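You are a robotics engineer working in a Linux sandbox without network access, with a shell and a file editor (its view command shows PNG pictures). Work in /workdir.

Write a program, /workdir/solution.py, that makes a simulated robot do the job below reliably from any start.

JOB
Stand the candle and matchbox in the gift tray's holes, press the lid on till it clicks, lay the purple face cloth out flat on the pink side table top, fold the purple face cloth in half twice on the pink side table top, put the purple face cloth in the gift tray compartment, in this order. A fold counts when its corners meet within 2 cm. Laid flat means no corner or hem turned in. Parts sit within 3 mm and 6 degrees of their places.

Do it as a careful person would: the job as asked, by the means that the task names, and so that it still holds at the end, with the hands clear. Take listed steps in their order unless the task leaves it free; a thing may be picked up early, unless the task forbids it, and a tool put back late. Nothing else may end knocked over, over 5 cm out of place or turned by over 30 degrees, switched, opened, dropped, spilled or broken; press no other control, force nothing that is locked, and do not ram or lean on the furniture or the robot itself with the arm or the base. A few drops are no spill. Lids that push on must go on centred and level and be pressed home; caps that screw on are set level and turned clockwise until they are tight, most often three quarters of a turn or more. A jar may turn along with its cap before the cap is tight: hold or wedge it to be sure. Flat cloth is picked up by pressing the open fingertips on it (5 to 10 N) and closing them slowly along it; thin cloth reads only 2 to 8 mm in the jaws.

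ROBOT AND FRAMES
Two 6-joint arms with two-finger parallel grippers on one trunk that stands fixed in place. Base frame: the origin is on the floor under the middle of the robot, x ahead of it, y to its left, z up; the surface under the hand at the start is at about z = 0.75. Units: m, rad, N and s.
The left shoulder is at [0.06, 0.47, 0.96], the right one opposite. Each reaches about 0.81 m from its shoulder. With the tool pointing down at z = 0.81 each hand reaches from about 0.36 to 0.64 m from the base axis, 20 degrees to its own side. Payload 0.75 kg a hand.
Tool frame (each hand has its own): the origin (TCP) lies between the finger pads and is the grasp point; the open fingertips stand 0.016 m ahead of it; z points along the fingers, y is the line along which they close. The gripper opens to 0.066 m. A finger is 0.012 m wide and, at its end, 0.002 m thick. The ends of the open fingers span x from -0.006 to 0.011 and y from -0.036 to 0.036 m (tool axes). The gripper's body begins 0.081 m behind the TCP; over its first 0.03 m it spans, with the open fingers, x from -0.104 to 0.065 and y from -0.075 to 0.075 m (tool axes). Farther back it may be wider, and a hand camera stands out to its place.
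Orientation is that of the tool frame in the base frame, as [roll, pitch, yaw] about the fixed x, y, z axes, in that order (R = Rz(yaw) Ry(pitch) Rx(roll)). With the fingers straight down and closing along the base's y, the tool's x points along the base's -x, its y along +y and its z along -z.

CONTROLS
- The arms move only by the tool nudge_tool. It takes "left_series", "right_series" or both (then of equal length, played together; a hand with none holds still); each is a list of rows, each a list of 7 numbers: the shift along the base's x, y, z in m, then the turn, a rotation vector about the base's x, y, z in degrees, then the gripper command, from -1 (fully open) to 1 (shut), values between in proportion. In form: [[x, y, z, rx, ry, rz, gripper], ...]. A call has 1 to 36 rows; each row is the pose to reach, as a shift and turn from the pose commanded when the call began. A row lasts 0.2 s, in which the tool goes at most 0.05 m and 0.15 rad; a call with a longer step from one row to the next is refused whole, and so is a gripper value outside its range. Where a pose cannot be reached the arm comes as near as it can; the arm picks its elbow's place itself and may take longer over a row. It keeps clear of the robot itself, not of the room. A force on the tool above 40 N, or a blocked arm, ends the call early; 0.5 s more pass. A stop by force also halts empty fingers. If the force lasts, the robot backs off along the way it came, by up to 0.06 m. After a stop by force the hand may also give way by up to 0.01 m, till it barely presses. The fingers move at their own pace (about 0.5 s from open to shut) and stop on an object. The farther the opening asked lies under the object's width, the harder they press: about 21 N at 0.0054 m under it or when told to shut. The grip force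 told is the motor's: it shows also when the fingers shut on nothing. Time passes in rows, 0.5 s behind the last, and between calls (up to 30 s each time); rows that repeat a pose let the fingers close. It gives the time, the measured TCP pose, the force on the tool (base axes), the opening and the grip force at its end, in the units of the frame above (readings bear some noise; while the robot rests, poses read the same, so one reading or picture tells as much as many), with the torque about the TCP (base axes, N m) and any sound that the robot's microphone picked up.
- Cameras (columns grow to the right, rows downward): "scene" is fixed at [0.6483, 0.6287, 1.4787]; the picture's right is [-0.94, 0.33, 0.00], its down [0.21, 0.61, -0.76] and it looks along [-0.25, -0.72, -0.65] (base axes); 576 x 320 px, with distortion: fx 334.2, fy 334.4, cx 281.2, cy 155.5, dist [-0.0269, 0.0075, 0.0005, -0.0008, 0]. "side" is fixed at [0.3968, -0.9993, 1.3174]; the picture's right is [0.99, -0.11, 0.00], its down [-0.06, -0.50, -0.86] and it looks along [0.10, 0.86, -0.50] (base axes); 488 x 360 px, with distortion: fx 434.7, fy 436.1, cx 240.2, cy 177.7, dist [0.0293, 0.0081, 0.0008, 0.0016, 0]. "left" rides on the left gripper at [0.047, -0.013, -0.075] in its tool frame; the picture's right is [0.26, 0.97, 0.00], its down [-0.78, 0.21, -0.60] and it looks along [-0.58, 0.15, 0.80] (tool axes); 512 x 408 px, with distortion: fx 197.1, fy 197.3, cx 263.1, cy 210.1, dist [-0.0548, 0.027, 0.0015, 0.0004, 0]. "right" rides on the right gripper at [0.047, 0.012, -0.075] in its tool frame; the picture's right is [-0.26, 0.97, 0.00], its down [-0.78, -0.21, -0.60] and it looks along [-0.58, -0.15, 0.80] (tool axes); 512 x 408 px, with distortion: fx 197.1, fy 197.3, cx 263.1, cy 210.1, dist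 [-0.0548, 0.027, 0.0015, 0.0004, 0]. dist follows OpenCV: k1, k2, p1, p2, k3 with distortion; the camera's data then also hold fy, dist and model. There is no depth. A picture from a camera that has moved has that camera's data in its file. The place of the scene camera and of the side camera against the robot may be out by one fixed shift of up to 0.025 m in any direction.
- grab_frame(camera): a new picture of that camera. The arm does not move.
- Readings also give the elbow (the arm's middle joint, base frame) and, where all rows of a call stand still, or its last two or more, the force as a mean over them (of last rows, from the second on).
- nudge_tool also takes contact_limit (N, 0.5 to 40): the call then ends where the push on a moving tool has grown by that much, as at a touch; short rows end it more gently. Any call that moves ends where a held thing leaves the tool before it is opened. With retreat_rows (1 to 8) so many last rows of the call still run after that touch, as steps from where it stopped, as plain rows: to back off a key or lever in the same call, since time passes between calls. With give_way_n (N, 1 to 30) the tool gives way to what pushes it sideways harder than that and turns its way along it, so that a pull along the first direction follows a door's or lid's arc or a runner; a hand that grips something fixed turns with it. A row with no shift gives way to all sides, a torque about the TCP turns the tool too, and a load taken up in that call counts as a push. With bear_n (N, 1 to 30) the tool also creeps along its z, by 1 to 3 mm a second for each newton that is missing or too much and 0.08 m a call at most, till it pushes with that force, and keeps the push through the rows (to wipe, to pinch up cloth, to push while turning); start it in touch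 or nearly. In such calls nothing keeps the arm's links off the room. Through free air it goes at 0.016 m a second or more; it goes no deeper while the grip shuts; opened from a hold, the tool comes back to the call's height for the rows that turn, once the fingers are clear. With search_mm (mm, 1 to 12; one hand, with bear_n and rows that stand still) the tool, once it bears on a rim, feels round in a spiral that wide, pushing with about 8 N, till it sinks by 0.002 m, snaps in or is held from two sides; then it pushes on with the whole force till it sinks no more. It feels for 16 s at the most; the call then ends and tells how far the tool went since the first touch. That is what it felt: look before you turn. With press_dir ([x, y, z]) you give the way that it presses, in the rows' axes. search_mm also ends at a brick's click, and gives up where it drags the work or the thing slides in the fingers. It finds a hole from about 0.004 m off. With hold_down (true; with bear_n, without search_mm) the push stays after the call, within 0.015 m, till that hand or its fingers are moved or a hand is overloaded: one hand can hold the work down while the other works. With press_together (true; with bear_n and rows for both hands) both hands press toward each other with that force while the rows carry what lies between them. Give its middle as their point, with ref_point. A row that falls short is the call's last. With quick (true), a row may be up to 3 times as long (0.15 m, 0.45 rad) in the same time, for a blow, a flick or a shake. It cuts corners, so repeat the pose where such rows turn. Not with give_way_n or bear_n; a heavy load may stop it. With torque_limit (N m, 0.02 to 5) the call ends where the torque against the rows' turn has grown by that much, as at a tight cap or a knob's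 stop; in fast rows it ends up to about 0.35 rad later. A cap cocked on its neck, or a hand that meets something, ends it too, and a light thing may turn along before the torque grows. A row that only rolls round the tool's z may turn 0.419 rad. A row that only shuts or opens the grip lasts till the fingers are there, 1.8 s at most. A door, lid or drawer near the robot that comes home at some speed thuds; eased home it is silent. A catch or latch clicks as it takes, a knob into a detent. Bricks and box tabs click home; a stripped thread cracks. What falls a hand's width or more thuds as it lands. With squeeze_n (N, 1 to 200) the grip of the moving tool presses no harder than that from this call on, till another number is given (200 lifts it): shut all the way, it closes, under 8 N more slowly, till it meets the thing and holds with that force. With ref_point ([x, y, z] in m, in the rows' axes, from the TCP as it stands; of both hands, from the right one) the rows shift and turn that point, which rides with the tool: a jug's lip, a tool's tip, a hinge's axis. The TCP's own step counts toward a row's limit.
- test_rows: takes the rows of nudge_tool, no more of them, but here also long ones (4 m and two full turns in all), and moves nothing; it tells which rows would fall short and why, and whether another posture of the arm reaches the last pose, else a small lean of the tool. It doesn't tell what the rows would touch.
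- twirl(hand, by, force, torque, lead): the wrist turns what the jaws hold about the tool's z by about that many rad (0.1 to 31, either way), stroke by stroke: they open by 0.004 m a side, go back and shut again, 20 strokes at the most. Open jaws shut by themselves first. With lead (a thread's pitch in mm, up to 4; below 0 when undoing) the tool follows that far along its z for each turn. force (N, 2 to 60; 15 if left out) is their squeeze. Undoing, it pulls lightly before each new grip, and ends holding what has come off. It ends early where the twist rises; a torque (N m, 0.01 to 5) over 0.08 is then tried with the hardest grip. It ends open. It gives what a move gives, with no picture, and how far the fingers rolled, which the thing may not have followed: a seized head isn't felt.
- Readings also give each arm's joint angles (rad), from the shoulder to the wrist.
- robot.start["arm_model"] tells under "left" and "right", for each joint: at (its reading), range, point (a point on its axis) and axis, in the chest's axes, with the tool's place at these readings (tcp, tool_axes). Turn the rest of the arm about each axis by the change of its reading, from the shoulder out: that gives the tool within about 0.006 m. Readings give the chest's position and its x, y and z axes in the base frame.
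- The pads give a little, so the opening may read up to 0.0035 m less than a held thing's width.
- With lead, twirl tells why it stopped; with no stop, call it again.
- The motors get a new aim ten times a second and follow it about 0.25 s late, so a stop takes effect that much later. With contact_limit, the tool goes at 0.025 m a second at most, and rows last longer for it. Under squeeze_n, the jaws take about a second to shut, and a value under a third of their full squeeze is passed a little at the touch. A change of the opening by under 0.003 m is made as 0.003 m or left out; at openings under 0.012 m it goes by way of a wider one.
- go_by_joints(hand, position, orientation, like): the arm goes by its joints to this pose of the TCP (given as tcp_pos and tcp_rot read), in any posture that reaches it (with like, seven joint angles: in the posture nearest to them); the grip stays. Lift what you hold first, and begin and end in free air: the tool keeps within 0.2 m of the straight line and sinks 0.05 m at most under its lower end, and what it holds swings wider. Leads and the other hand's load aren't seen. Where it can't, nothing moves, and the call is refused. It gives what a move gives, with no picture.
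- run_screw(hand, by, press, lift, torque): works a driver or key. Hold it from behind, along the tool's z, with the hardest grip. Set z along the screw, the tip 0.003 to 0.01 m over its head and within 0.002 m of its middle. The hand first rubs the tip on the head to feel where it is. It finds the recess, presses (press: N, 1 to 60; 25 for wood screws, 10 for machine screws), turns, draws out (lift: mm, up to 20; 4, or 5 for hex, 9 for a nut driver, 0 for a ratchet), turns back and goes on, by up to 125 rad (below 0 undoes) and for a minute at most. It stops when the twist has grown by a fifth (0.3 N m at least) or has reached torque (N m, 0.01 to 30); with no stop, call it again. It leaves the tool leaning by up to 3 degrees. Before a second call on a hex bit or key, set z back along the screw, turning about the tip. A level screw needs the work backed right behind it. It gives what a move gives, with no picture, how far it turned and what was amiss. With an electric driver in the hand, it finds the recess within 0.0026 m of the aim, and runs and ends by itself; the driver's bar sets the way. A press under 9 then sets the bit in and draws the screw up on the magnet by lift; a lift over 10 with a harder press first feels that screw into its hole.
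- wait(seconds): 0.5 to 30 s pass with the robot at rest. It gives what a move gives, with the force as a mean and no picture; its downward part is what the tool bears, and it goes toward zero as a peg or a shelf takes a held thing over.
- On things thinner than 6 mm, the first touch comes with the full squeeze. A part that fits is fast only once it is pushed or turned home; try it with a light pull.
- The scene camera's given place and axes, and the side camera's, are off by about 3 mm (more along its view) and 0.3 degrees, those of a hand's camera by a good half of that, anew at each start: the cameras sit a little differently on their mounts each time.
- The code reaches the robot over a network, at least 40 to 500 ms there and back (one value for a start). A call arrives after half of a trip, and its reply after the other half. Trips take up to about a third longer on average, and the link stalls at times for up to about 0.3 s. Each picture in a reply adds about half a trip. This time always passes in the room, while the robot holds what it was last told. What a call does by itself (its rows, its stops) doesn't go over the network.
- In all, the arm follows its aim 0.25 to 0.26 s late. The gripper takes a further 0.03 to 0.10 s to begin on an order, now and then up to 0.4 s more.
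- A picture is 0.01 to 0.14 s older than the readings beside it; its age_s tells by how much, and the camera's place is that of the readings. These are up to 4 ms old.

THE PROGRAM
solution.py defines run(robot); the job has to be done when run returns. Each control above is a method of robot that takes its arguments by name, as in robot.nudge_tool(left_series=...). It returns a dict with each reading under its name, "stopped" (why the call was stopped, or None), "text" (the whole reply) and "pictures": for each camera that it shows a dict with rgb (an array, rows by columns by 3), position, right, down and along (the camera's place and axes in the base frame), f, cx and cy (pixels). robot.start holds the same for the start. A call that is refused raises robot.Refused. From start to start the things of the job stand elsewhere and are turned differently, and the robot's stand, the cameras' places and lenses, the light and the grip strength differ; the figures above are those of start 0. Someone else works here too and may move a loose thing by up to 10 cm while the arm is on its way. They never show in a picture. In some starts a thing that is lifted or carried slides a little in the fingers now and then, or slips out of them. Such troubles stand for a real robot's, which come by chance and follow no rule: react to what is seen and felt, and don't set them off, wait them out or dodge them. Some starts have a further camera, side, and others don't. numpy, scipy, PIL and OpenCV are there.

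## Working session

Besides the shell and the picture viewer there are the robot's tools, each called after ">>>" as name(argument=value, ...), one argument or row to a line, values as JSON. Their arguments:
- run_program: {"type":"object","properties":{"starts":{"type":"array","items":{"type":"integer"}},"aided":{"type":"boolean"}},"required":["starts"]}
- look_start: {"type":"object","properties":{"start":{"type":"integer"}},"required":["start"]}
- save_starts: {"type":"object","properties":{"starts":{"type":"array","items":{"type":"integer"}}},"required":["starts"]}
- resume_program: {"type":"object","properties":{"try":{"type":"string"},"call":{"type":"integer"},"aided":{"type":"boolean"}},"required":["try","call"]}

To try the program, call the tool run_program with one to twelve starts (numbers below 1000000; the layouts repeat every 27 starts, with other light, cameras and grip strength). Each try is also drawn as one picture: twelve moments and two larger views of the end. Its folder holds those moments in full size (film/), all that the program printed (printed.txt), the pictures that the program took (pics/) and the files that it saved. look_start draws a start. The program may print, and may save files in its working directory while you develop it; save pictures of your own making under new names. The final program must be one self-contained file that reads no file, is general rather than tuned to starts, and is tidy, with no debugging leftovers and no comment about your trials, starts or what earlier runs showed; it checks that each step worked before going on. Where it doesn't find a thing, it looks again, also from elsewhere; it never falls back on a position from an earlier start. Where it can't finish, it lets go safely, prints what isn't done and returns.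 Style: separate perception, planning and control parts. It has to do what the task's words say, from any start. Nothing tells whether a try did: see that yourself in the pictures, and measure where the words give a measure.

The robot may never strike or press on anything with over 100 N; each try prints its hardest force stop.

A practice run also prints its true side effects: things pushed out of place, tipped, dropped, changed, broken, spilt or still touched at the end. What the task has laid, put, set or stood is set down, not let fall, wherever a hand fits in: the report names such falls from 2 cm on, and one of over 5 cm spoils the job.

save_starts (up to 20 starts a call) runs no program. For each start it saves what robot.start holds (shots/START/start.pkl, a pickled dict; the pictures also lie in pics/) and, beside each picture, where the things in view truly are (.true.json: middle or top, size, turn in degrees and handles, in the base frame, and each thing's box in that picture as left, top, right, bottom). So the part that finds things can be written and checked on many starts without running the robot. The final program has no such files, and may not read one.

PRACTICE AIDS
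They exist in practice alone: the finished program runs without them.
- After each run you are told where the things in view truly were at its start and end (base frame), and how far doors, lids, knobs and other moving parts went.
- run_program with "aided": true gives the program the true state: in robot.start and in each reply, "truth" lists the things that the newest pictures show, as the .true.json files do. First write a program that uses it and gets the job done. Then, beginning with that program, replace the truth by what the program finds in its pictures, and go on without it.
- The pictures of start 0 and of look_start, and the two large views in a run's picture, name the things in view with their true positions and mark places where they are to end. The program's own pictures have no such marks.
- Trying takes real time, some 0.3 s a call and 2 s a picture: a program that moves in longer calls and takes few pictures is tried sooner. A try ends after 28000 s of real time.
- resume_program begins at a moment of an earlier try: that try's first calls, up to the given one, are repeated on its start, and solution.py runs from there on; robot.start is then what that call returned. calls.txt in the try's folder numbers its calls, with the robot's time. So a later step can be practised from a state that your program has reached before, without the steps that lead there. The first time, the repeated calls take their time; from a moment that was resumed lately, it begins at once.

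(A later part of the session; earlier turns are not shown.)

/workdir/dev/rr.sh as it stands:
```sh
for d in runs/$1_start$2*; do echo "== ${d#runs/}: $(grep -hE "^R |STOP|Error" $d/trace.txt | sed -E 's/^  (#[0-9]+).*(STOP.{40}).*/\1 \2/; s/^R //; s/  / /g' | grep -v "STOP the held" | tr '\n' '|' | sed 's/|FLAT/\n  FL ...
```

```bash
cd /workdir; cp -r dev/src dev/src_036; wc -l dev/src/*; sh dev/rr.sh 036 2>&1 | head -150
```

```text
   241 dev/src/10_base.py
   470 dev/src/20_view.py
   249 dev/src/22_parts.py
   155 dev/src/24_cloth.py
   205 dev/src/30_control.py
    29 dev/src/40_start.py
   318 dev/src/42_part_plan.py
   519 dev/src/44_cloth_plan.py
    27 dev/src/50_run.py
  2213 total
== 036_start109: nopick candle 20|insp ('89/0', '[128,-62,2]')|
== 036_start110: can 37 [0,0,31] 0|mat 64 [0,0,23] 0|lid 96 [0,0,53] 0|click 103
  FLAT 144 1.0 [11,56,291,325]|first [3,12] [3,0]|second [5,5,-1,-8,6,0] 14|est 11.7 true 15|w [8.7]|pack [2,4,-1,-10,3,1] 14|at [1,4] 219|
== 036_start111: can 39 [-1,0,31] 0|mat 64 [0,0,23] 0|lid 89 [-1,0,52] 0|click 90
  FLAT 159 1.0 [36,33,293,320]|first [-5,20] [0,0]|second [-2,14,6,3,3,-2] 17|top [12,146,21]|est 12.6 true 16
  FLAT 328 1.0 [26,22,276,318]|first [-3,16] [-4,-3]|second [-1,-3,4,-11,-1,-2] 12|top [9,135,22]|est 13.9 true 12
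  FLAT 461 1.0 [20,67,302,336]|first [0,18] [-4,3]|second [-3,3,-1,-9,-4,3] 12|est 10.5 true 13|w [8.7]|pack [-4,1,5,-11,-5,1] 16|at [1,7] 533|
== 036_start112: SLIP candle [2.2,-3,27.4] est-true [-3.4,-1.3,1.8]|can 42 [-1,0,31] 0|SLIP matchbox [0.3,4.9,19.9] est-true [1.1,-2.4,0.7]|mat 68 [1,0,23] 0|lid 96 [1,0,53] 0|click 104
  FLAT 147 1.0 [8,50,286,323]|first [12,23] [-3,-1]|second [5,5,-6,14,-2,-1] 16|est 14.7 true 15
  FLAT 306 1.0 [27,40,304,315]|first [13,9] [-5,4]|second [10,5,-6,3,-2,4] 16|est 12.3 true 18
  FLAT 489 1.0 [6,41,282,320]|first [1,15] [-3,2]|second [0,6,-2,-7,0,2] 13|est 11.2 true 13|w [8.7]|pack [-3,7,0,-7,-2,1] 14|at [-2,-2] 562|
== 036_start113: can 38 [0,1,31] 0|SLIP matchbox [-0.6,4,-12.9] est-true [0.3,-1.2,0.5]|mat 65 [0,1,23] 0|lid 90 [0,1,53] 0|click 97
  FLAT 141 0.98 [8,93,308,333]|first [5,14] [2,-2]|second [9,7,0,2,5,-2] 11|top [10,135,6]|est 12.1 true 11
  FLAT 271 1.0 [1,48,268,334]|first [-4,15] [-9,-5]|second [2,-3,3,-9,-7,-4] 11|est 8.4 true 12|w [8.8]|pack [1,-5,6,-12,-8,-3] 17|at [-1,2] 344|
== 036_start114: SLIP candle [2.6,-3.3,39.1] est-true [-0.8,-1.6,2.2]|can 41 [-1,0,31] 0|mat 68 [-1,0,23] 0|lid 93 [0,0,53] 0|click 100
  FLAT 165 0.99 [16,59,292,335]|first [-2,9] [-4,-1]|second [4,1,3,-8,-1,-1] 9|est 8.2 true 9|w [8.8]|pack [2,3,5,-8,-3,2] 13|at [1,8] 239|
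== 036_start115: can 40 [0,0,31] 0|mat 108 [-1,1,23] 0|lid 139 [0,-1,53] 0|click 146
  FLAT 341 1.0 [17,61,299,331]|first [-9,15] [5,-3]|second [-2,8,1,-6,6,-2] 14|top [9,147,19]|est 9.2 true 14
  FLAT 486 1.0 [3,62,296,324]|first [2,14] [-1,-1]|second [3,7,-3,7,-2,0] 9|top [11,133,5]|est 8.0 true 9
  FLAT 648 1.0 [11,41,289,318]|first [1,20] [-1,-2]|second [4,4,-23,-70,0,-2] 79|top [12,134,4]|est 33.9 true 73
  FLAT 806 0.98 [18,65,291,335]|first [-7,15] [-4,3]|second [-9,15,-1,-1,1,2] 18|top [10,147,26]|est 13.2 true 19
  FLAT 911 1.0 [18,61,297,332]|first [-7,6] [2,-4]|second [-2,3,6,-13,2,-4] 18|top [11,144,23]|est 14.1 true 18
  FLAT 1038 1.0 [18,67,309,328]|first [0,11] [-1,4]|second [5,10,4,-3,2,1] 13|est 11.5 true 12|w [8.6]|pack [1,10,10,-5,1,-1] 17|at [-4,5] 1112|
== 036_start116: SLIP candle [1.4,4.8,25.9] est-true [-0.6,-0.6,1.5]|can 32 [0,0,31] 0|mat 59 [0,1,23] 0|lid 89 [0,1,53] 0|click 96
  FLAT 161 1.0 [56,62,328,341]|first [-5,5] [-5,-1]|second [9,6,14,-9,-1,-2] 17|top [9,142,20]|est 14.8 true 17
  FLAT 287 1.0 [42,53,324,313]|first [10,21] [6,-6]|second [11,1,2,3,7,-4] 11|est 10.2 true 11|w [10.8]|pack [8,3,8,-7,4,0] 11|at [2,5] 360|
== 036_start117: can 39 [0,-1,31] 0|mat 67 [0,-1,23] 0|lid 98 [0,-1,53] 0|click 106
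  FLAT 172 1.0 [31,37,310,316]|first [9,9] [-6,2]|second [1,8,-9,1,-3,3] 12|est 10.7 true 12|w [8.3]|pack [-2,10,-7,-1,-4,5] 12|at [-5,9] 246|
== 036_start118: SLIP candle [2.6,-3.4,41] est-true [-2.3,-2.8,2.1]|can 47 [0,1,31] 0|mat 73 [0,0,23] 0|lid 98 [0,1,53] 0|click 108
  FLAT 198 1.0 [46,36,311,327]|first [-6,9] [-3,-6]|second [7,2,4,-11,4,-3] 13|est 12.1 true 14
  FLAT 349 1.0 [58,36,318,330]|first [-4,19] [0,-5]|second [-9,4,3,-13,1,-4] 21|top [13,146,30]|est 14.1 true 20
  FLAT 584 1.0 [55,55,324,341]|first [5,3] [-4,6]|second [2,6,-2,-8,-3,5] 15|est 12.6 true 15|w [8.2]|pack [-1,8,-2,-6,-4,6] 14|at [3,11] 658|
== 036_start119: SLIP candle [2.7,-2.6,15.3] est-true [-1.5,-1.6,1.8]|can 40 [1,0,31] 0|mat 76 [0,0,23] 0|lid 105 [0,0,53] 0|click 113
  FLAT 156 1.0 [49,45,327,319]|first [1,7] [-2,2]|second [-4,23,-2,14,-1,1] 23|top [9,150,17]|est 8.1 true 24|#290 STOP stopped in row 2 (right hand): the held
  FLAT 406 1.0 [52,40,329,317]|first [15,22] [-4,-2]|second [3,-9,-9,-4,-3,-1] 13|est 14.3 true 12
  FLAT 838 0.99 [47,59,330,327]|first [1,17] [-6,1]|second [-2,4,0,-11,-1,0] 15|est 13.7 true 15|#944 STOP stopped in row 12 (left hand): the held
  FLAT 991 1.0 [46,44,333,310]|first [1,6] [-5,2]|second [0,5,1,-9,-1,2] 14|est 13.1 true 15|#1100 STOP stopped in row 3 (left hand): the held 
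  FLAT 1344 1.0 [57,51,331,332]|first [4,12] [7,1]|second [7,12,2,1,9,0] 14|est 14.0 true 14
  FLAT 1634 1.0 [52,44,325,322]|first [8,8] [-2,2]|second [-6,10,-14,-7,1,2] 19|est 15.2 true 18
  FLAT 1812 1.0 [41,44,314,322]|first [-8,13] [-10,-6]|second [-6,-1,4,-11,-1,-7] 14|est 11.8 true 14|w [8.8]|pack [-8,1,9,-10,-1,-4] 20|at [-8,2] 1886|
== 036_start84: can 40 [0,0,31] 0|mat 66 [-1,0,23] 0|lid 93 [0,0,53] 0|click 100|#114 STOP stopped in row 13 (right hand): the hel
  FLAT 157 1.0 [7,67,284,343]|first [-4,13] [2,-1]|second [-1,6,4,-9,0,-2] 16|top [9,144,20]|est 15.3 true 16
  FLAT 306 1.0 [5,69,298,323]|first [2,9] [-3,3]|second [4,16,-3,9,-1,3] 16|top [12,144,3]|est 12.8 true 16
  FLAT 461 1.0 [21,63,301,332]|first [-5,7] [-9,3]|second [1,2,3,-5,-10,4] 16|est 6.5 true 15|w [9.1]|pack [-1,4,4,-6,-12,4] 19|at [-2,6] 535|
```

```bash
cd /workdir; cat dev/src/44_cloth_plan.py
```

```text
@dataclass
class Pinch:
    """A way to pick up cloth: the inner finger presses on spot, and the outer one comes along inward."""

    side: str
    corner: Corner
    spot: np.ndarray
    inward: np.ndarray
    gap: float
    pose: np.ndarray


class ClothWork:
    """Brings the cloth over to the free part of the table, flattens it, folds it and packs it."""

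    GAP, DEPTH, MARGIN = 0.048, 0.036, 0.011
    MOST_LEAN = 0.64
    HANG, BESIDE = 0.32, 0.07

    # How much farther than onto its mirror image a fold is taken, along and to the left of its way:
    # cloth slips back as it is let go, and the outer layers run short round the second crease.
    FIRST_ALLOWANCE = np.array([[0.005, 0.010], [0.011, 0.003]])
    SECOND_ALLOWANCE = np.array([0.0125, 0.002])

    def __init__(self, hands):
        self.hands, self.world = hands, hands.world
        self.chance = np.random.default_rng(0)
        self.near = self.outline = self.stack = None

    @property
    def origin(self):
        wall = carry(invert(self.world.table) @ self.world.tray, np.c_[rectangle(TRAY_HALF), np.zeros(4)])
        return np.array([-TABLE_HALF[0], wall[:, 1].max()])

    def place(self, depth, across):
        """A point of the plan by its distances from the table's near edge and from the tray."""
        return carry(self.world.table, np.r_[self.origin + [depth, across], 0])[:2]

    def measure(self, points):
        """The reverse of place."""
        return carry(invert(self.world.table), at_height(points))[..., :2] - self.origin

    def in_order(self, corners):
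        """Counter-clockwise corners, beginning with the near right one."""
        return np.roll(corners, -np.argmin(self.measure(corners).sum(axis=1)), axis=0)

    # ---- Looking

    def find(self):
        """Look for the cloth from one place after another."""
        spots = [("right", spot) for spot in lookouts(self.world)] + [("left", at_height(self.place(0.15, 0.2)))]
        for side, spot in [("scene", None)] + spots:
            if side in SIDES:
                view = self.view_from_above(side, spot)
            else:
                view = View(self.hands.picture(side))
                view.table = view.region(self.world.table_outline())
            points = cloth_points(view, self.world)
            if len(points):
                self.near = points[:, :2].mean(axis=0)
                yield
        raise Unfinished("the cloth was not found")

    def view_from_above(self, side, spot):
        hands, other = self.hands, SIDES[side == "left"]
        hands.gap[side] = FULL_OPENING
        hands.travel({side: hands.viewpoint(side, at_height(spot), 0.42), other: hands.rest(other)})
        return hands.look(side)

    def survey(self, layers=1):
        """The cloth's outline, from as many views as it takes."""
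        hands, heights = self.hands, layer_heights(layers) + (layers > 1) * self.world.floor(self.near)
        side = "left" if self.measure(self.near)[1] > -0.05 else "right"
        views = [self.view_from_above(side, self.near)]
        outline = Outline(views, self.near, heights)
        while outline.area and not outline.whole and len(views) < 3:
            views.append(hands.look_at(side, at_height(outline.points[outline.cut].mean(axis=0)), 0.36))
            outline = Outline(views, outline.middle, heights)
        if outline.area:
            self.near = outline.middle
        return outline

    def corner_near(self, side, point, within):
        """The corner that a hand's camera shows near a point, or None."""
        return Outline([self.hands.look(side)], point, reach=0.07).corner_near(point, within)

    def views_from_side(self, point, angles):
        """The left hand's views of a point from low over the table, along several bearings."""
        hands, world, views = self.hands, self.world, []
        rotations = [leaning(upright(angle), 1.2, angle) for angle in angles]
        poses = [frame(rotation, at_height(point - 0.165 * heading(angle), 0.037) - rotation @ world.mount["left"][:3, 3])
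                 for rotation, angle in zip(rotations, angles)]
        before = world.tool("left"), world.angles["left"]
        if hands.swing("left", shifted(poses[0], UP * 0.12), np.array([0.5, 0.5, 2.2, 0, -0.9, 0])):
            for pose in poses:
                hands.follow({"left": [pose]}, 0.025)
                views.append(world.hand_view("left", hands.picture("left")))
            hands.shift(["left"], UP * 0.12)
        hands.swing("left", *before)
        return views

    # ---- Picking up and letting go

    def plan_pinch(self, side, corner, wanted=None, gap=GAP):
        """The pinch at a corner that the hand can make with its jaws closing nearest to a direction."""
        first, second = unit(corner.runs)
        wanted = corner.inward if wanted is None else wanted
        options = [(share, unit(first + share * (second - first))) for share in np.linspace(0, 1, 9)]
        for share, inward in sorted(options, key=lambda option: -option[1] @ wanted):
            aside = unit(corner.inward - (corner.inward @ inward) * inward) * abs(2 * share - 1)
            spot = corner.point + self.DEPTH * inward + self.MARGIN * aside
            pinch = self.pinch_at(side, corner, spot, inward, gap)
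            if pinch:
                return pinch
        return None

    def pinch_at(self, side, corner, spot, inward, gap, step=0.0):
        """A pinch that the hand can make, or None. The inner finger stands higher than the outer by step."""
        middle = spot - inward * gap / 2
        azimuth = self.world.linkage[side].azimuth(middle)
        yaw = azimuth + wrap(bearing(inward) + np.pi / 2 - azimuth, np.pi)
        floors = {self.world.floor(spot - way * inward) for way in np.arange(-0.006, gap + 0.006, 0.003)}
        if self.measure(spot)[0] < 0.008 or len(floors) > 1:
            return None
        for lean in sorted(np.arange(-0.4, self.MOST_LEAN + 0.01, 0.04), key=abs):
            rotation = leaning(leaning(upright(yaw), lean, yaw), np.arcsin(step / gap), bearing(inward))
            pose = tip_pose(at_height(middle, self.world.floor(spot) + 0.003 + step / 2), rotation)
            shut = shifted(pose, np.r_[spot - middle, 0.02])
            if (self.hands.reaches(side, pose) and self.hands.reaches(side, shut)
                    and self.world.is_free(np.r_[hand_points(pose, gap), hand_points(shut, 0)])):
                return Pinch(side, corner, spot, inward, gap, pose)
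        return None

    def hover(self, pinches, height=0.1):
        hands = self.hands
        hands.gap.update({pinch.side: pinch.gap for pinch in pinches})
        goals = {side: self.hands.rest(side) for side in SIDES}
        goals.update({pinch.side: hands.within_reach(pinch.side, shifted(pinch.pose, UP * height)) for pinch in pinches})
        return hands.travel(goals)

    def look_closely(self, pinch):
        """The pinch, planned anew from the hand's own picture of its corner."""
        corner = self.corner_near(pinch.side, pinch.corner.point, 0.025)
        close = corner and pinch.corner.doubt is not None and self.plan_pinch(pinch.side, corner, pinch.inward, pinch.gap)
        return close or pinch

    def close_on(self, pinches, lies_flat=False, scoop=0.0):
        """Make the pinches, and note where the inner fingers came down."""
        self.hands.touch({pinch.side: pinch.pose for pinch in pinches}, 7)
        for pinch in pinches:
            pinch.spot = self.world.tip(pinch.side)[:2] + pinch.inward * pinch.gap / 2
            if lies_flat:
                self.world.felt_height(pinch.side, 0.003)
        self.hands.slide_jaws({pinch.side: np.r_[pinch.inward, 0] for pinch in pinches}, 0, 7, scoop)

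    def lift(self, pinches):
        """Raise the pinches a little. Tells whether all hold; if not, all let go."""
        sides = [pinch.side for pinch in pinches]
        self.hands.shift(sides, UP * 0.035)
        if all(map(self.hands.holds, sides)):
            return True
        self.let_go(sides)
        return False

    def pick_up_corners(self, pinches):
        self.hover(pinches)
        self.close_on([self.look_closely(pinch) for pinch in pinches])
        return self.lift(pinches)

    def let_go(self, sides, sweep=np.zeros(2), gap=0.045):
        """Open the jaws, brush along the table by sweep and lift the hands."""
        hands = self.hands
        hands.grip(sides, gap)
        poses = {side: shifted(self.world.tool(side), np.r_[sweep, 0]) for side in sides}
        hands.follow({side: [pose, shifted(pose, UP * 0.02 - 0.05 * pose[:3, 2])] for side, pose in poses.items()}, 0.02)

    def holding(self, side, point, height, yaw, lean=0.0):
        """The most upright free pose with the fingertips over a point, leaning away from the shoulder."""
        tip = at_height(point, height)
        azimuth = self.world.linkage[side].azimuth(tip)
        poses = [hand_pose(tip, yaw, angle, azimuth)
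                 for angle in sorted(np.arange(-0.4, 0.95, 0.03), key=lambda angle: abs(angle - lean))]
        poses = [pose for pose in poses if self.hands.reaches(side, pose)] or [self.hands.within_reach(side, poses[-1])]
        return next((pose for pose in poses if self.world.is_free(hand_points(pose, 0.02))), poses[0])

    def holding_both(self, middle, hem, height, yaws):
        """Poses for both hands at the ends of a hem, leaning apart if they need the room."""
        for lean in np.arange(0.1, 0.8, 0.1):
            poses = {side: self.holding(side, middle + sign * hem / 2, height, yaws[side], lean)
                     for side, sign in zip(SIDES, (1, -1))}
            if distance_between(poses) > 0.055:
                break
        return poses

    def carry_both(self, steps, pace=0.03):
        """Take both hands through a list of pose pairs. Tells whether both still hold the cloth."""
        self.hands.follow({side: [step[side] for step in steps] for side in SIDES}, pace)
        return all(map(self.hands.holds, SIDES))

    def hem(self):
        return (self.world.tip("left") - self.world.tip("right"))[:2]

    # ---- Flattening

    def lay_by_corner(self, side):
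        """Lift the cloth by the one point that a hand holds, and trail it out over the free part of the table."""
        start = self.world.tip(side)[:2]
        over, first, end = (self.place(*spot) for spot in (
            ((0.06, 0.17), (0.06, 0.23), (0.27, 0.08)) if side == "right" else ((0.26, 0.33), (0.23, 0.29), (0.05, 0.08))))
        rest = self.place(0.26, -0.2) if self.measure(start)[1] < -0.2 else (start + over) / 2
        way = [(start, 0.3), (rest, 0.42), (over, 0.39), (first, 0.28), ((first + end) / 2, 0.12), (end, 0.018)]
        azimuth = self.world.linkage[side].azimuth
        self.hands.follow({side: [self.holding(side, point, height, azimuth(point)) for point, height in way]}, 0.03)
        if self.hands.holds(side):
            self.near = (over + end) / 2
        else:
            self.near = self.world.tip(side)[:2]
        self.let_go([side])

    def stretch(self):
        """Move the hands apart until the cloth between them stops them. Returns the span."""
        spans = [np.linalg.norm(self.hem())]
        while spans[-1] < 0.28 and all(map(self.hands.holds, SIDES)):
            self.hands.shift(["left"], np.r_[0.012 * unit(self.hem()), 0], 0.004)
            spans.append(np.linalg.norm(self.hem()))
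            if len(spans) > 2 and spans[-1] - spans[-2] < 0.007:
                break
        return spans[-1] - 0.004

    def spread(self):
        """Hang the cloth from both hands, pull its top edge straight and draw it over the table's edge."""
        world = self.world
        hem, start = self.hem(), (world.tip("left") + world.tip("right"))[:2] / 2
        across = self.place(0, 1) - self.place(0, 0)
        swing, span = wrap(bearing(across) - bearing(hem)), np.linalg.norm(hem)
        hang = self.place(0.14, self.BESIDE + min(span, 0.2) / 2)
        first = {side: yaw_of(world.tool(side)) for side in SIDES}
        yaws = {side: np.clip(wrap(first[side] + swing), *limits)
                for side, limits in zip(SIDES, ((-1.6, 0.8), (-0.8, 1.6)))}
        steps = [self.holding_both(start + share * (hang - start),
                                   heading(bearing(hem) + share * swing) * (span - share * max(0.01, span - 0.2)), height,
                                   {side: first[side] + share * (yaws[side] - first[side]) for side in SIDES})
                 for share, height in ((0.05, 0.08), (0.3, 0.2), (0.6, 0.28), (1, self.HANG))]
        if self.carry_both(steps):
            span = self.stretch()
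            far = np.clip(PLATFORM[0] + 0.33 - self.place(0, 0)[0], 0.268, 0.305)
            way = [(-0.015, 0.31), (-0.015, 0.13), (0.1, 0.04), (far - 0.03, 0.025), (far, 0.016)]
            steps = [self.holding_both(self.place(depth, self.BESIDE + span / 2), span * across, height, yaws)
                     for depth, height in way]
        if all(map(self.hands.holds, SIDES)) and self.carry_both(steps):
            self.near = self.place(0.16, self.BESIDE + span / 2)
            return self.let_go(SIDES, self.place(0.01, 0) - self.place(0, 0))
        self.recover()

    def recover(self):
        """Lay the cloth down after a hand has lost it."""
        holders = [side for side in SIDES if self.hands.holds(side)][:1]
        empty = [side for side in SIDES if side not in holders]
        self.hands.grip(empty, 0.045)
        self.hands.travel({side: self.hands.rest(side) for side in empty}, 0.2)
        for side in holders:
            self.lay_by_corner(side)

    def rate_pair(self, a, b):
        """How likely it is that holding two points of the outline leads to a flat cloth."""
        length, way = np.linalg.norm(b.point - a.point), unit(b.point - a.point)
        trust = [0.0 if corner.doubt is None else 0.15 + 0.85 / (1 + (corner.doubt / 4.5) ** 4) for corner in (a, b)]
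        runs = [min(1, max(corner.runs @ toward * (unit(corner.runs) @ toward > 0.97)) / length)
                for corner, toward in ((a, way), (b, -way))]
        is_hem = np.exp(-((length - CLOTH_SIDE) / 0.018) ** 2) * min(trust) * (0.5 + sum(runs))
        return 2 * is_hem + np.dot(trust, 1 + 0.7 * np.square(runs)) + 10 * min(length, 0.24) - 2.5 * (length > 0.29)

    def choose_pair(self, outline, luck):
        """Pinches for both hands at the most promising two points, or None."""
        points = outline.corners + list(outline.edge_points())
        pairs = [(self.rate_pair(a, b) + 0.3 * unit(b.point - a.point)[1] + luck * self.chance.normal(), i, j)
                 for i, a in enumerate(points) for j, b in enumerate(points)
                 if np.linalg.norm(b.point - a.point) > 0.14 and b.point[1] > a.point[1] - 0.03]
        plan = cache(lambda side, index: self.plan_pinch(side, points[index]))
        for _, i, j in sorted(pairs, reverse=True):
            pinches = [plan("right", i), plan("left", j)]
            if all(pinches) and np.linalg.norm(pinches[0].spot - pinches[1].spot) > 0.12:
                poses = {pinch.side: shifted(pinch.pose, np.r_[pinch.inward * pinch.gap / 2, 0]) for pinch in pinches}
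                if distance_between(poses, self.GAP) > 0.045:
                    return pinches
        return None

    def pinch_anywhere(self, outline):
        """A pinch at some point of the outline, or failing that inside it."""
        points = list(outline.edge_points())
        for index in self.chance.permutation(len(points)):
            point = points[index]
            for depth, side in product((self.DEPTH, 0.07), SIDES):
                pinch = self.pinch_at(side, point, point.point + depth * point.inward, point.inward, self.GAP)
                if pinch:
                    return pinch
        raise Unfinished("the cloth is out of reach")

    def flat_corners(self, outline):
        """The cloth's corners if it lies flat, from the near right one counter-clockwise, or None."""
        if not outline.whole:
            return None
        corners = outline.box()
        sides = np.linalg.norm(corners - np.roll(corners, 1, axis=0), axis=1)
        if sides.min() < CLOTH_SIDE - 0.011 or outline.misfit(corners) > 0.009:
            return None
        return self.in_order(corners)

    def flatten(self):
        """Work the cloth until it lies flat where it can be folded. Returns its corners."""
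        stale, search = 0, self.find()
        for _ in range(30):
            outline = self.near is not None and self.survey()
            if not outline or outline.area < 0.004:
                next(search)
                continue
            corners = self.flat_corners(outline)
            if corners is not None and self.has_room(corners):
                return corners
            stale += 1
            pair = self.choose_pair(outline, 0.1 * stale) if stale < 5 else None
            if pair:
                if self.pick_up_corners(pair):
                    self.spread()
                continue
            stale = 0
            singles = [self.plan_pinch(side, corner) for corner in outline.corners for side in SIDES]
            single = min(filter(None, singles), key=lambda pinch: pinch.corner.doubt + self.chance.normal(), default=None)
            single = single or self.pinch_anywhere(outline)
            if self.pick_up_corners([single]):
                self.lay_by_corner(single.side)
        raise Unfinished("the cloth does not lie flat")

    # ---- Folding

    def has_room(self, corners):
        """Whether the hands can make both folds where the cloth lies."""
        depth, across = self.measure(corners).T
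        return depth.max() < 0.333 and across[:2] @ [0.25, 0.75] > 0.036 and self.fold_pinches(corners) is not None

    def fold_pinches(self, corners):
        """Pinches for the two near corners, closing along the sides, or None."""
        pinches = []
        for side, (near, far, other) in (("right", corners[[0, 1, 3]]), ("left", corners[[3, 2, 0]])):
            pinches.append(self.plan_pinch(side, Corner(near, np.array([other - near, far - near]), 0.0), far - near))
        return pinches if all(pinches) else None

    def laying(self, side, tip, rotation, way, gap):
        """A pose with the fingertips at tip, from which one finger is free to open along a way to a gap."""
        spare = np.r_[gap / 2 * way, 0.01]
        for lean in np.arange(0, 0.6, 0.04):
            pose = self.hands.posture(side, tip, leaning(rotation, lean, bearing(self.world.table[:, 0])), spare)
            if self.world.is_free(hand_points(shifted(pose, spare - 0.02 * UP), gap)):
                break
        return pose

    def arc(self, pinches, ends, way, gap, steps):
        """Carry pinched cloth through shares of the way to its ends, at given heights. The jaws end up mirrored."""
        paths = {}
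        for pinch, end in zip(pinches, ends):
            spin = 2 * wrap(bearing(way) - bearing(pinch.inward))
            paths[pinch.side] = [self.laying(pinch.side, at_height(pinch.spot + share * (end - pinch.spot), height),
                                             turn(UP * share * spin) @ pinch.pose[:3, :3], way, gap)
                                 for share, height in steps]
        self.hands.follow(paths, 0.02)
        return {side: path[-1] for side, path in paths.items()}

    def release(self, sides, way, gap):
        """Pin the cloth with one finger of each hand while the other opens along a way, and lift the hands."""
        hands = self.hands
        hands.press(sides, 4, 1.2)
        jaws = {side: self.world.tool(side)[:3, 1] for side in sides}
        hands.slide_jaws({side: -np.sign(axis[:2] @ way) * axis for side, axis in jaws.items()}, gap, 4)
        hands.shift(sides, UP * 0.07)

    def fold_over(self, pinches, ends, way, height, gap, aim_anew):
        """Fold pinched cloth over, and aim anew when it is nearly there."""
        sides = [pinch.side for pinch in pinches]
        self.arc(pinches, ends, way, gap, [(0.12, 0.06), (0.45, 0.105), (0.72, 0.075), (0.86, height + 0.028)])
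        if not all(map(self.hands.holds, sides)):
            return self.recover()
        self.hands.settle(self.arc(pinches, aim_anew(), way, gap, [(0.96, height + 0.012), (1, height)]), 0.002, 2)
        self.release(sides, way, gap)

    def first_fold(self, corners):
        """Lay the near hem on the far one."""
        pinches = self.fold_pinches(corners)
        self.hover(pinches)
        pinches = [self.look_closely(pinch) for pinch in pinches]
        self.close_on(pinches, lies_flat=True)
        if not self.lift(pinches):
            return
        way = unit(corners[1] + corners[2] - corners[0] - corners[3])
        offsets = np.array([pinch.spot - pinch.corner.point for pinch in pinches])
        offsets += self.FIRST_ALLOWANCE @ [way, left_of(way)] - 2 * np.outer(offsets @ way, way)

        def aim_anew():
            seen = [self.corner_near(pinch.side, far, 0.03) for pinch, far in zip(pinches, corners[1:3])]
            return [corner.point if corner else far for corner, far in zip(seen, corners[1:3])] + offsets

        self.near = corners.mean(axis=0) + way * CLOTH_SIDE / 4
        self.fold_over(pinches, corners[1:3] + offsets, way, 0.018, 0.052, aim_anew)

    def second_fold(self, corners):
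        """Lay the strip's right end on its left one, so that the crease faces the tray."""
        way = unit(corners[3] - corners[0])
        start = corners[0] - left_of(way) * CLOTH_SIDE / 4
        pinches = (self.pinch_at("left", None, start + 0.042 * way, way, gap, 0.005) for gap in (0.056, 0.048))
        pinch = next(filter(None, pinches), None)
        if not pinch:
            return
        self.hover([pinch])

        def end_shift(ends):
            view = self.hands.look("left")
            return way * Outline([view], ends.mean(axis=0), layer_heights(2), 0.1).edge_shift(ends, way)

        start = start + end_shift(corners[:2])
        self.close_on([pinch])
        if not self.lift([pinch]):
            return
        offset = pinch.spot - start
        end = (corners[3] - left_of(way) * CLOTH_SIDE / 4 + offset - 2 * (offset @ way) * way
               + self.SECOND_ALLOWANCE @ [way, left_of(way)])
        # With the leading finger a little lower, it smooths the end down as the jaws open.
        pinch.pose = frame(leaning(pinch.pose[:3, :3], -0.125, bearing(way)), pinch.pose[:3, 3])
        self.near = corners.mean(axis=0) + way * CLOTH_SIDE / 4
        self.fold_over([pinch], [end], way, 0.026, 0.058, lambda: [end + end_shift(corners[2:])])

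    def folded_corners(self, layers):
        """The corners of the cloth's outline if that fits a neat stack of so many layers, else None."""
        outline = self.outline = self.survey(layers)
        if not outline.whole:
            return None
        corners = self.in_order(outline.box())
        sides = np.linalg.norm(corners - np.roll(corners, -1, axis=0), axis=1)
        expected = np.tile([0.137, 0.273 if layers == 2 else 0.137], 2)
        return corners if np.abs(sides - expected).max() < 0.02 and outline.misfit(corners) < 0.025 else None

    def slide(self, side, corners, goal):
        """Draw the folded cloth to a place and square to the tray, under open fingers. Returns its corners or None."""
        hands, middle = self.hands, corners.mean(axis=0)
        spin = wrap(bearing(self.world.tray[:, 0]) - bearing(corners[1] + corners[2] - corners[0] - corners[3]), np.pi / 2)
        pose = self.laying(side, at_height(middle, self.world.floor(middle) + 0.016),
                           upright(self.world.linkage[side].azimuth(middle)), unit(goal - middle), 0.058)
        self.hover([Pinch(side, None, middle, None, FULL_OPENING, pose)], 0.04)
        hands.touch({side: pose}, 3)
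        hands.drag(side, np.r_[goal - middle, 0, UP * spin], 3)
        hands.shift([side], UP * 0.07)
        self.near = goal
        return self.folded_corners(4)

    def looks_neat(self, within):
        """Whether the stack shows one clean loose corner from above, and no layers jut out over the others."""
        crease, loose, beside = self.stack[1:]
        return (self.outline.misfit(self.stack) < 0.8 * within and np.linalg.norm(loose - crease) < 0.141 + within / 2
                and self.outline.bluntness(loose, loose - crease, loose - beside) < 1.5 * within)

    def corners_meet(self, within):
        """Whether the stack's four loose corners are seen to lie together, where a hand can look at them."""
        self.stack = self.slide("left", self.stack, self.place(0.222, 0.118))
        if self.stack is None or not self.looks_neat(within):
            return False
        views = self.views_from_side(self.stack[2], np.radians([-22, -45, -68]) + bearing(self.world.table[:, 0]))
        if not views:
            print("The folded corners could be checked from above only.")
            return True
        ends = layer_ends(views, self.stack[2])
        return len(ends) > 1 and pdist(ends).max() < within

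    def fold(self):
        """Lay the cloth out and fold it twice, beginning again if a fold turns out badly."""
        for within in (0.012, 0.012, 0.013, 0.013, 0.014, 0.015, 0.016, 0.017, 0.018, 0.02):
            self.first_fold(self.flatten())
            strip = self.folded_corners(2)
            if strip is not None:
                self.second_fold(strip)
                self.stack = self.folded_corners(4)
                if self.stack is not None and self.corners_meet(within):
                    return
        raise Unfinished("the folds did not come out neatly")

    # ---- Packing

    def pack(self, corners):
        """Scoop up all layers at their crease, and draw them over the tray's wall into the compartment."""
        hands, middle = self.hands, corners.mean(axis=0)
        way = unit(corners[2] + corners[3] - corners[0] - corners[1])
        pinch = self.pinch_at("right", None, corners[:2].mean(axis=0) + self.DEPTH * way, way, FULL_OPENING, 0.013)
        if not pinch:
            return
        self.hover([pinch])
        hands.look("right")
        self.close_on([pinch], scoop=0.15)
        if self.world.opening["right"] < 0.0068:
            return self.release(["right"], -way, 0.058)
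        if self.lift([pinch]):
            self.near = self.world.in_tray(COMPARTMENT)[:2]
            goal = self.near + pinch.spot - middle
            steps = [(pinch.spot - 0.02 * way, 0.06), (goal + 0.05 * way, 0.06), (goal, 0.035)]
            hands.follow({"right": [hands.posture("right", at_height(*step), pinch.pose[:3, :3]) for step in steps]}, 0.015)
            self.release(["right"], -way, 0.058)

    def stow(self):
        """Bring the folded cloth into the compartment."""
        for _ in range(8):
            goal = self.world.in_tray(COMPARTMENT)[:2]
            if self.world.floor(self.stack.mean(axis=0)) == TRAY_FLOOR:
                self.stack = self.slide("right", self.stack, goal)
            else:
                self.stack = self.slide("left", self.stack, self.place(self.measure(goal)[0], 0.118))
                if self.stack is not None:
                    self.pack(self.stack)
                    self.stack = self.folded_corners(4)
            if self.stack is None:
                self.fold()
            elif all(self.world.floor(corner) == TRAY_FLOOR for corner in self.stack):
                return
        raise Unfinished("the cloth is not in the compartment")
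```

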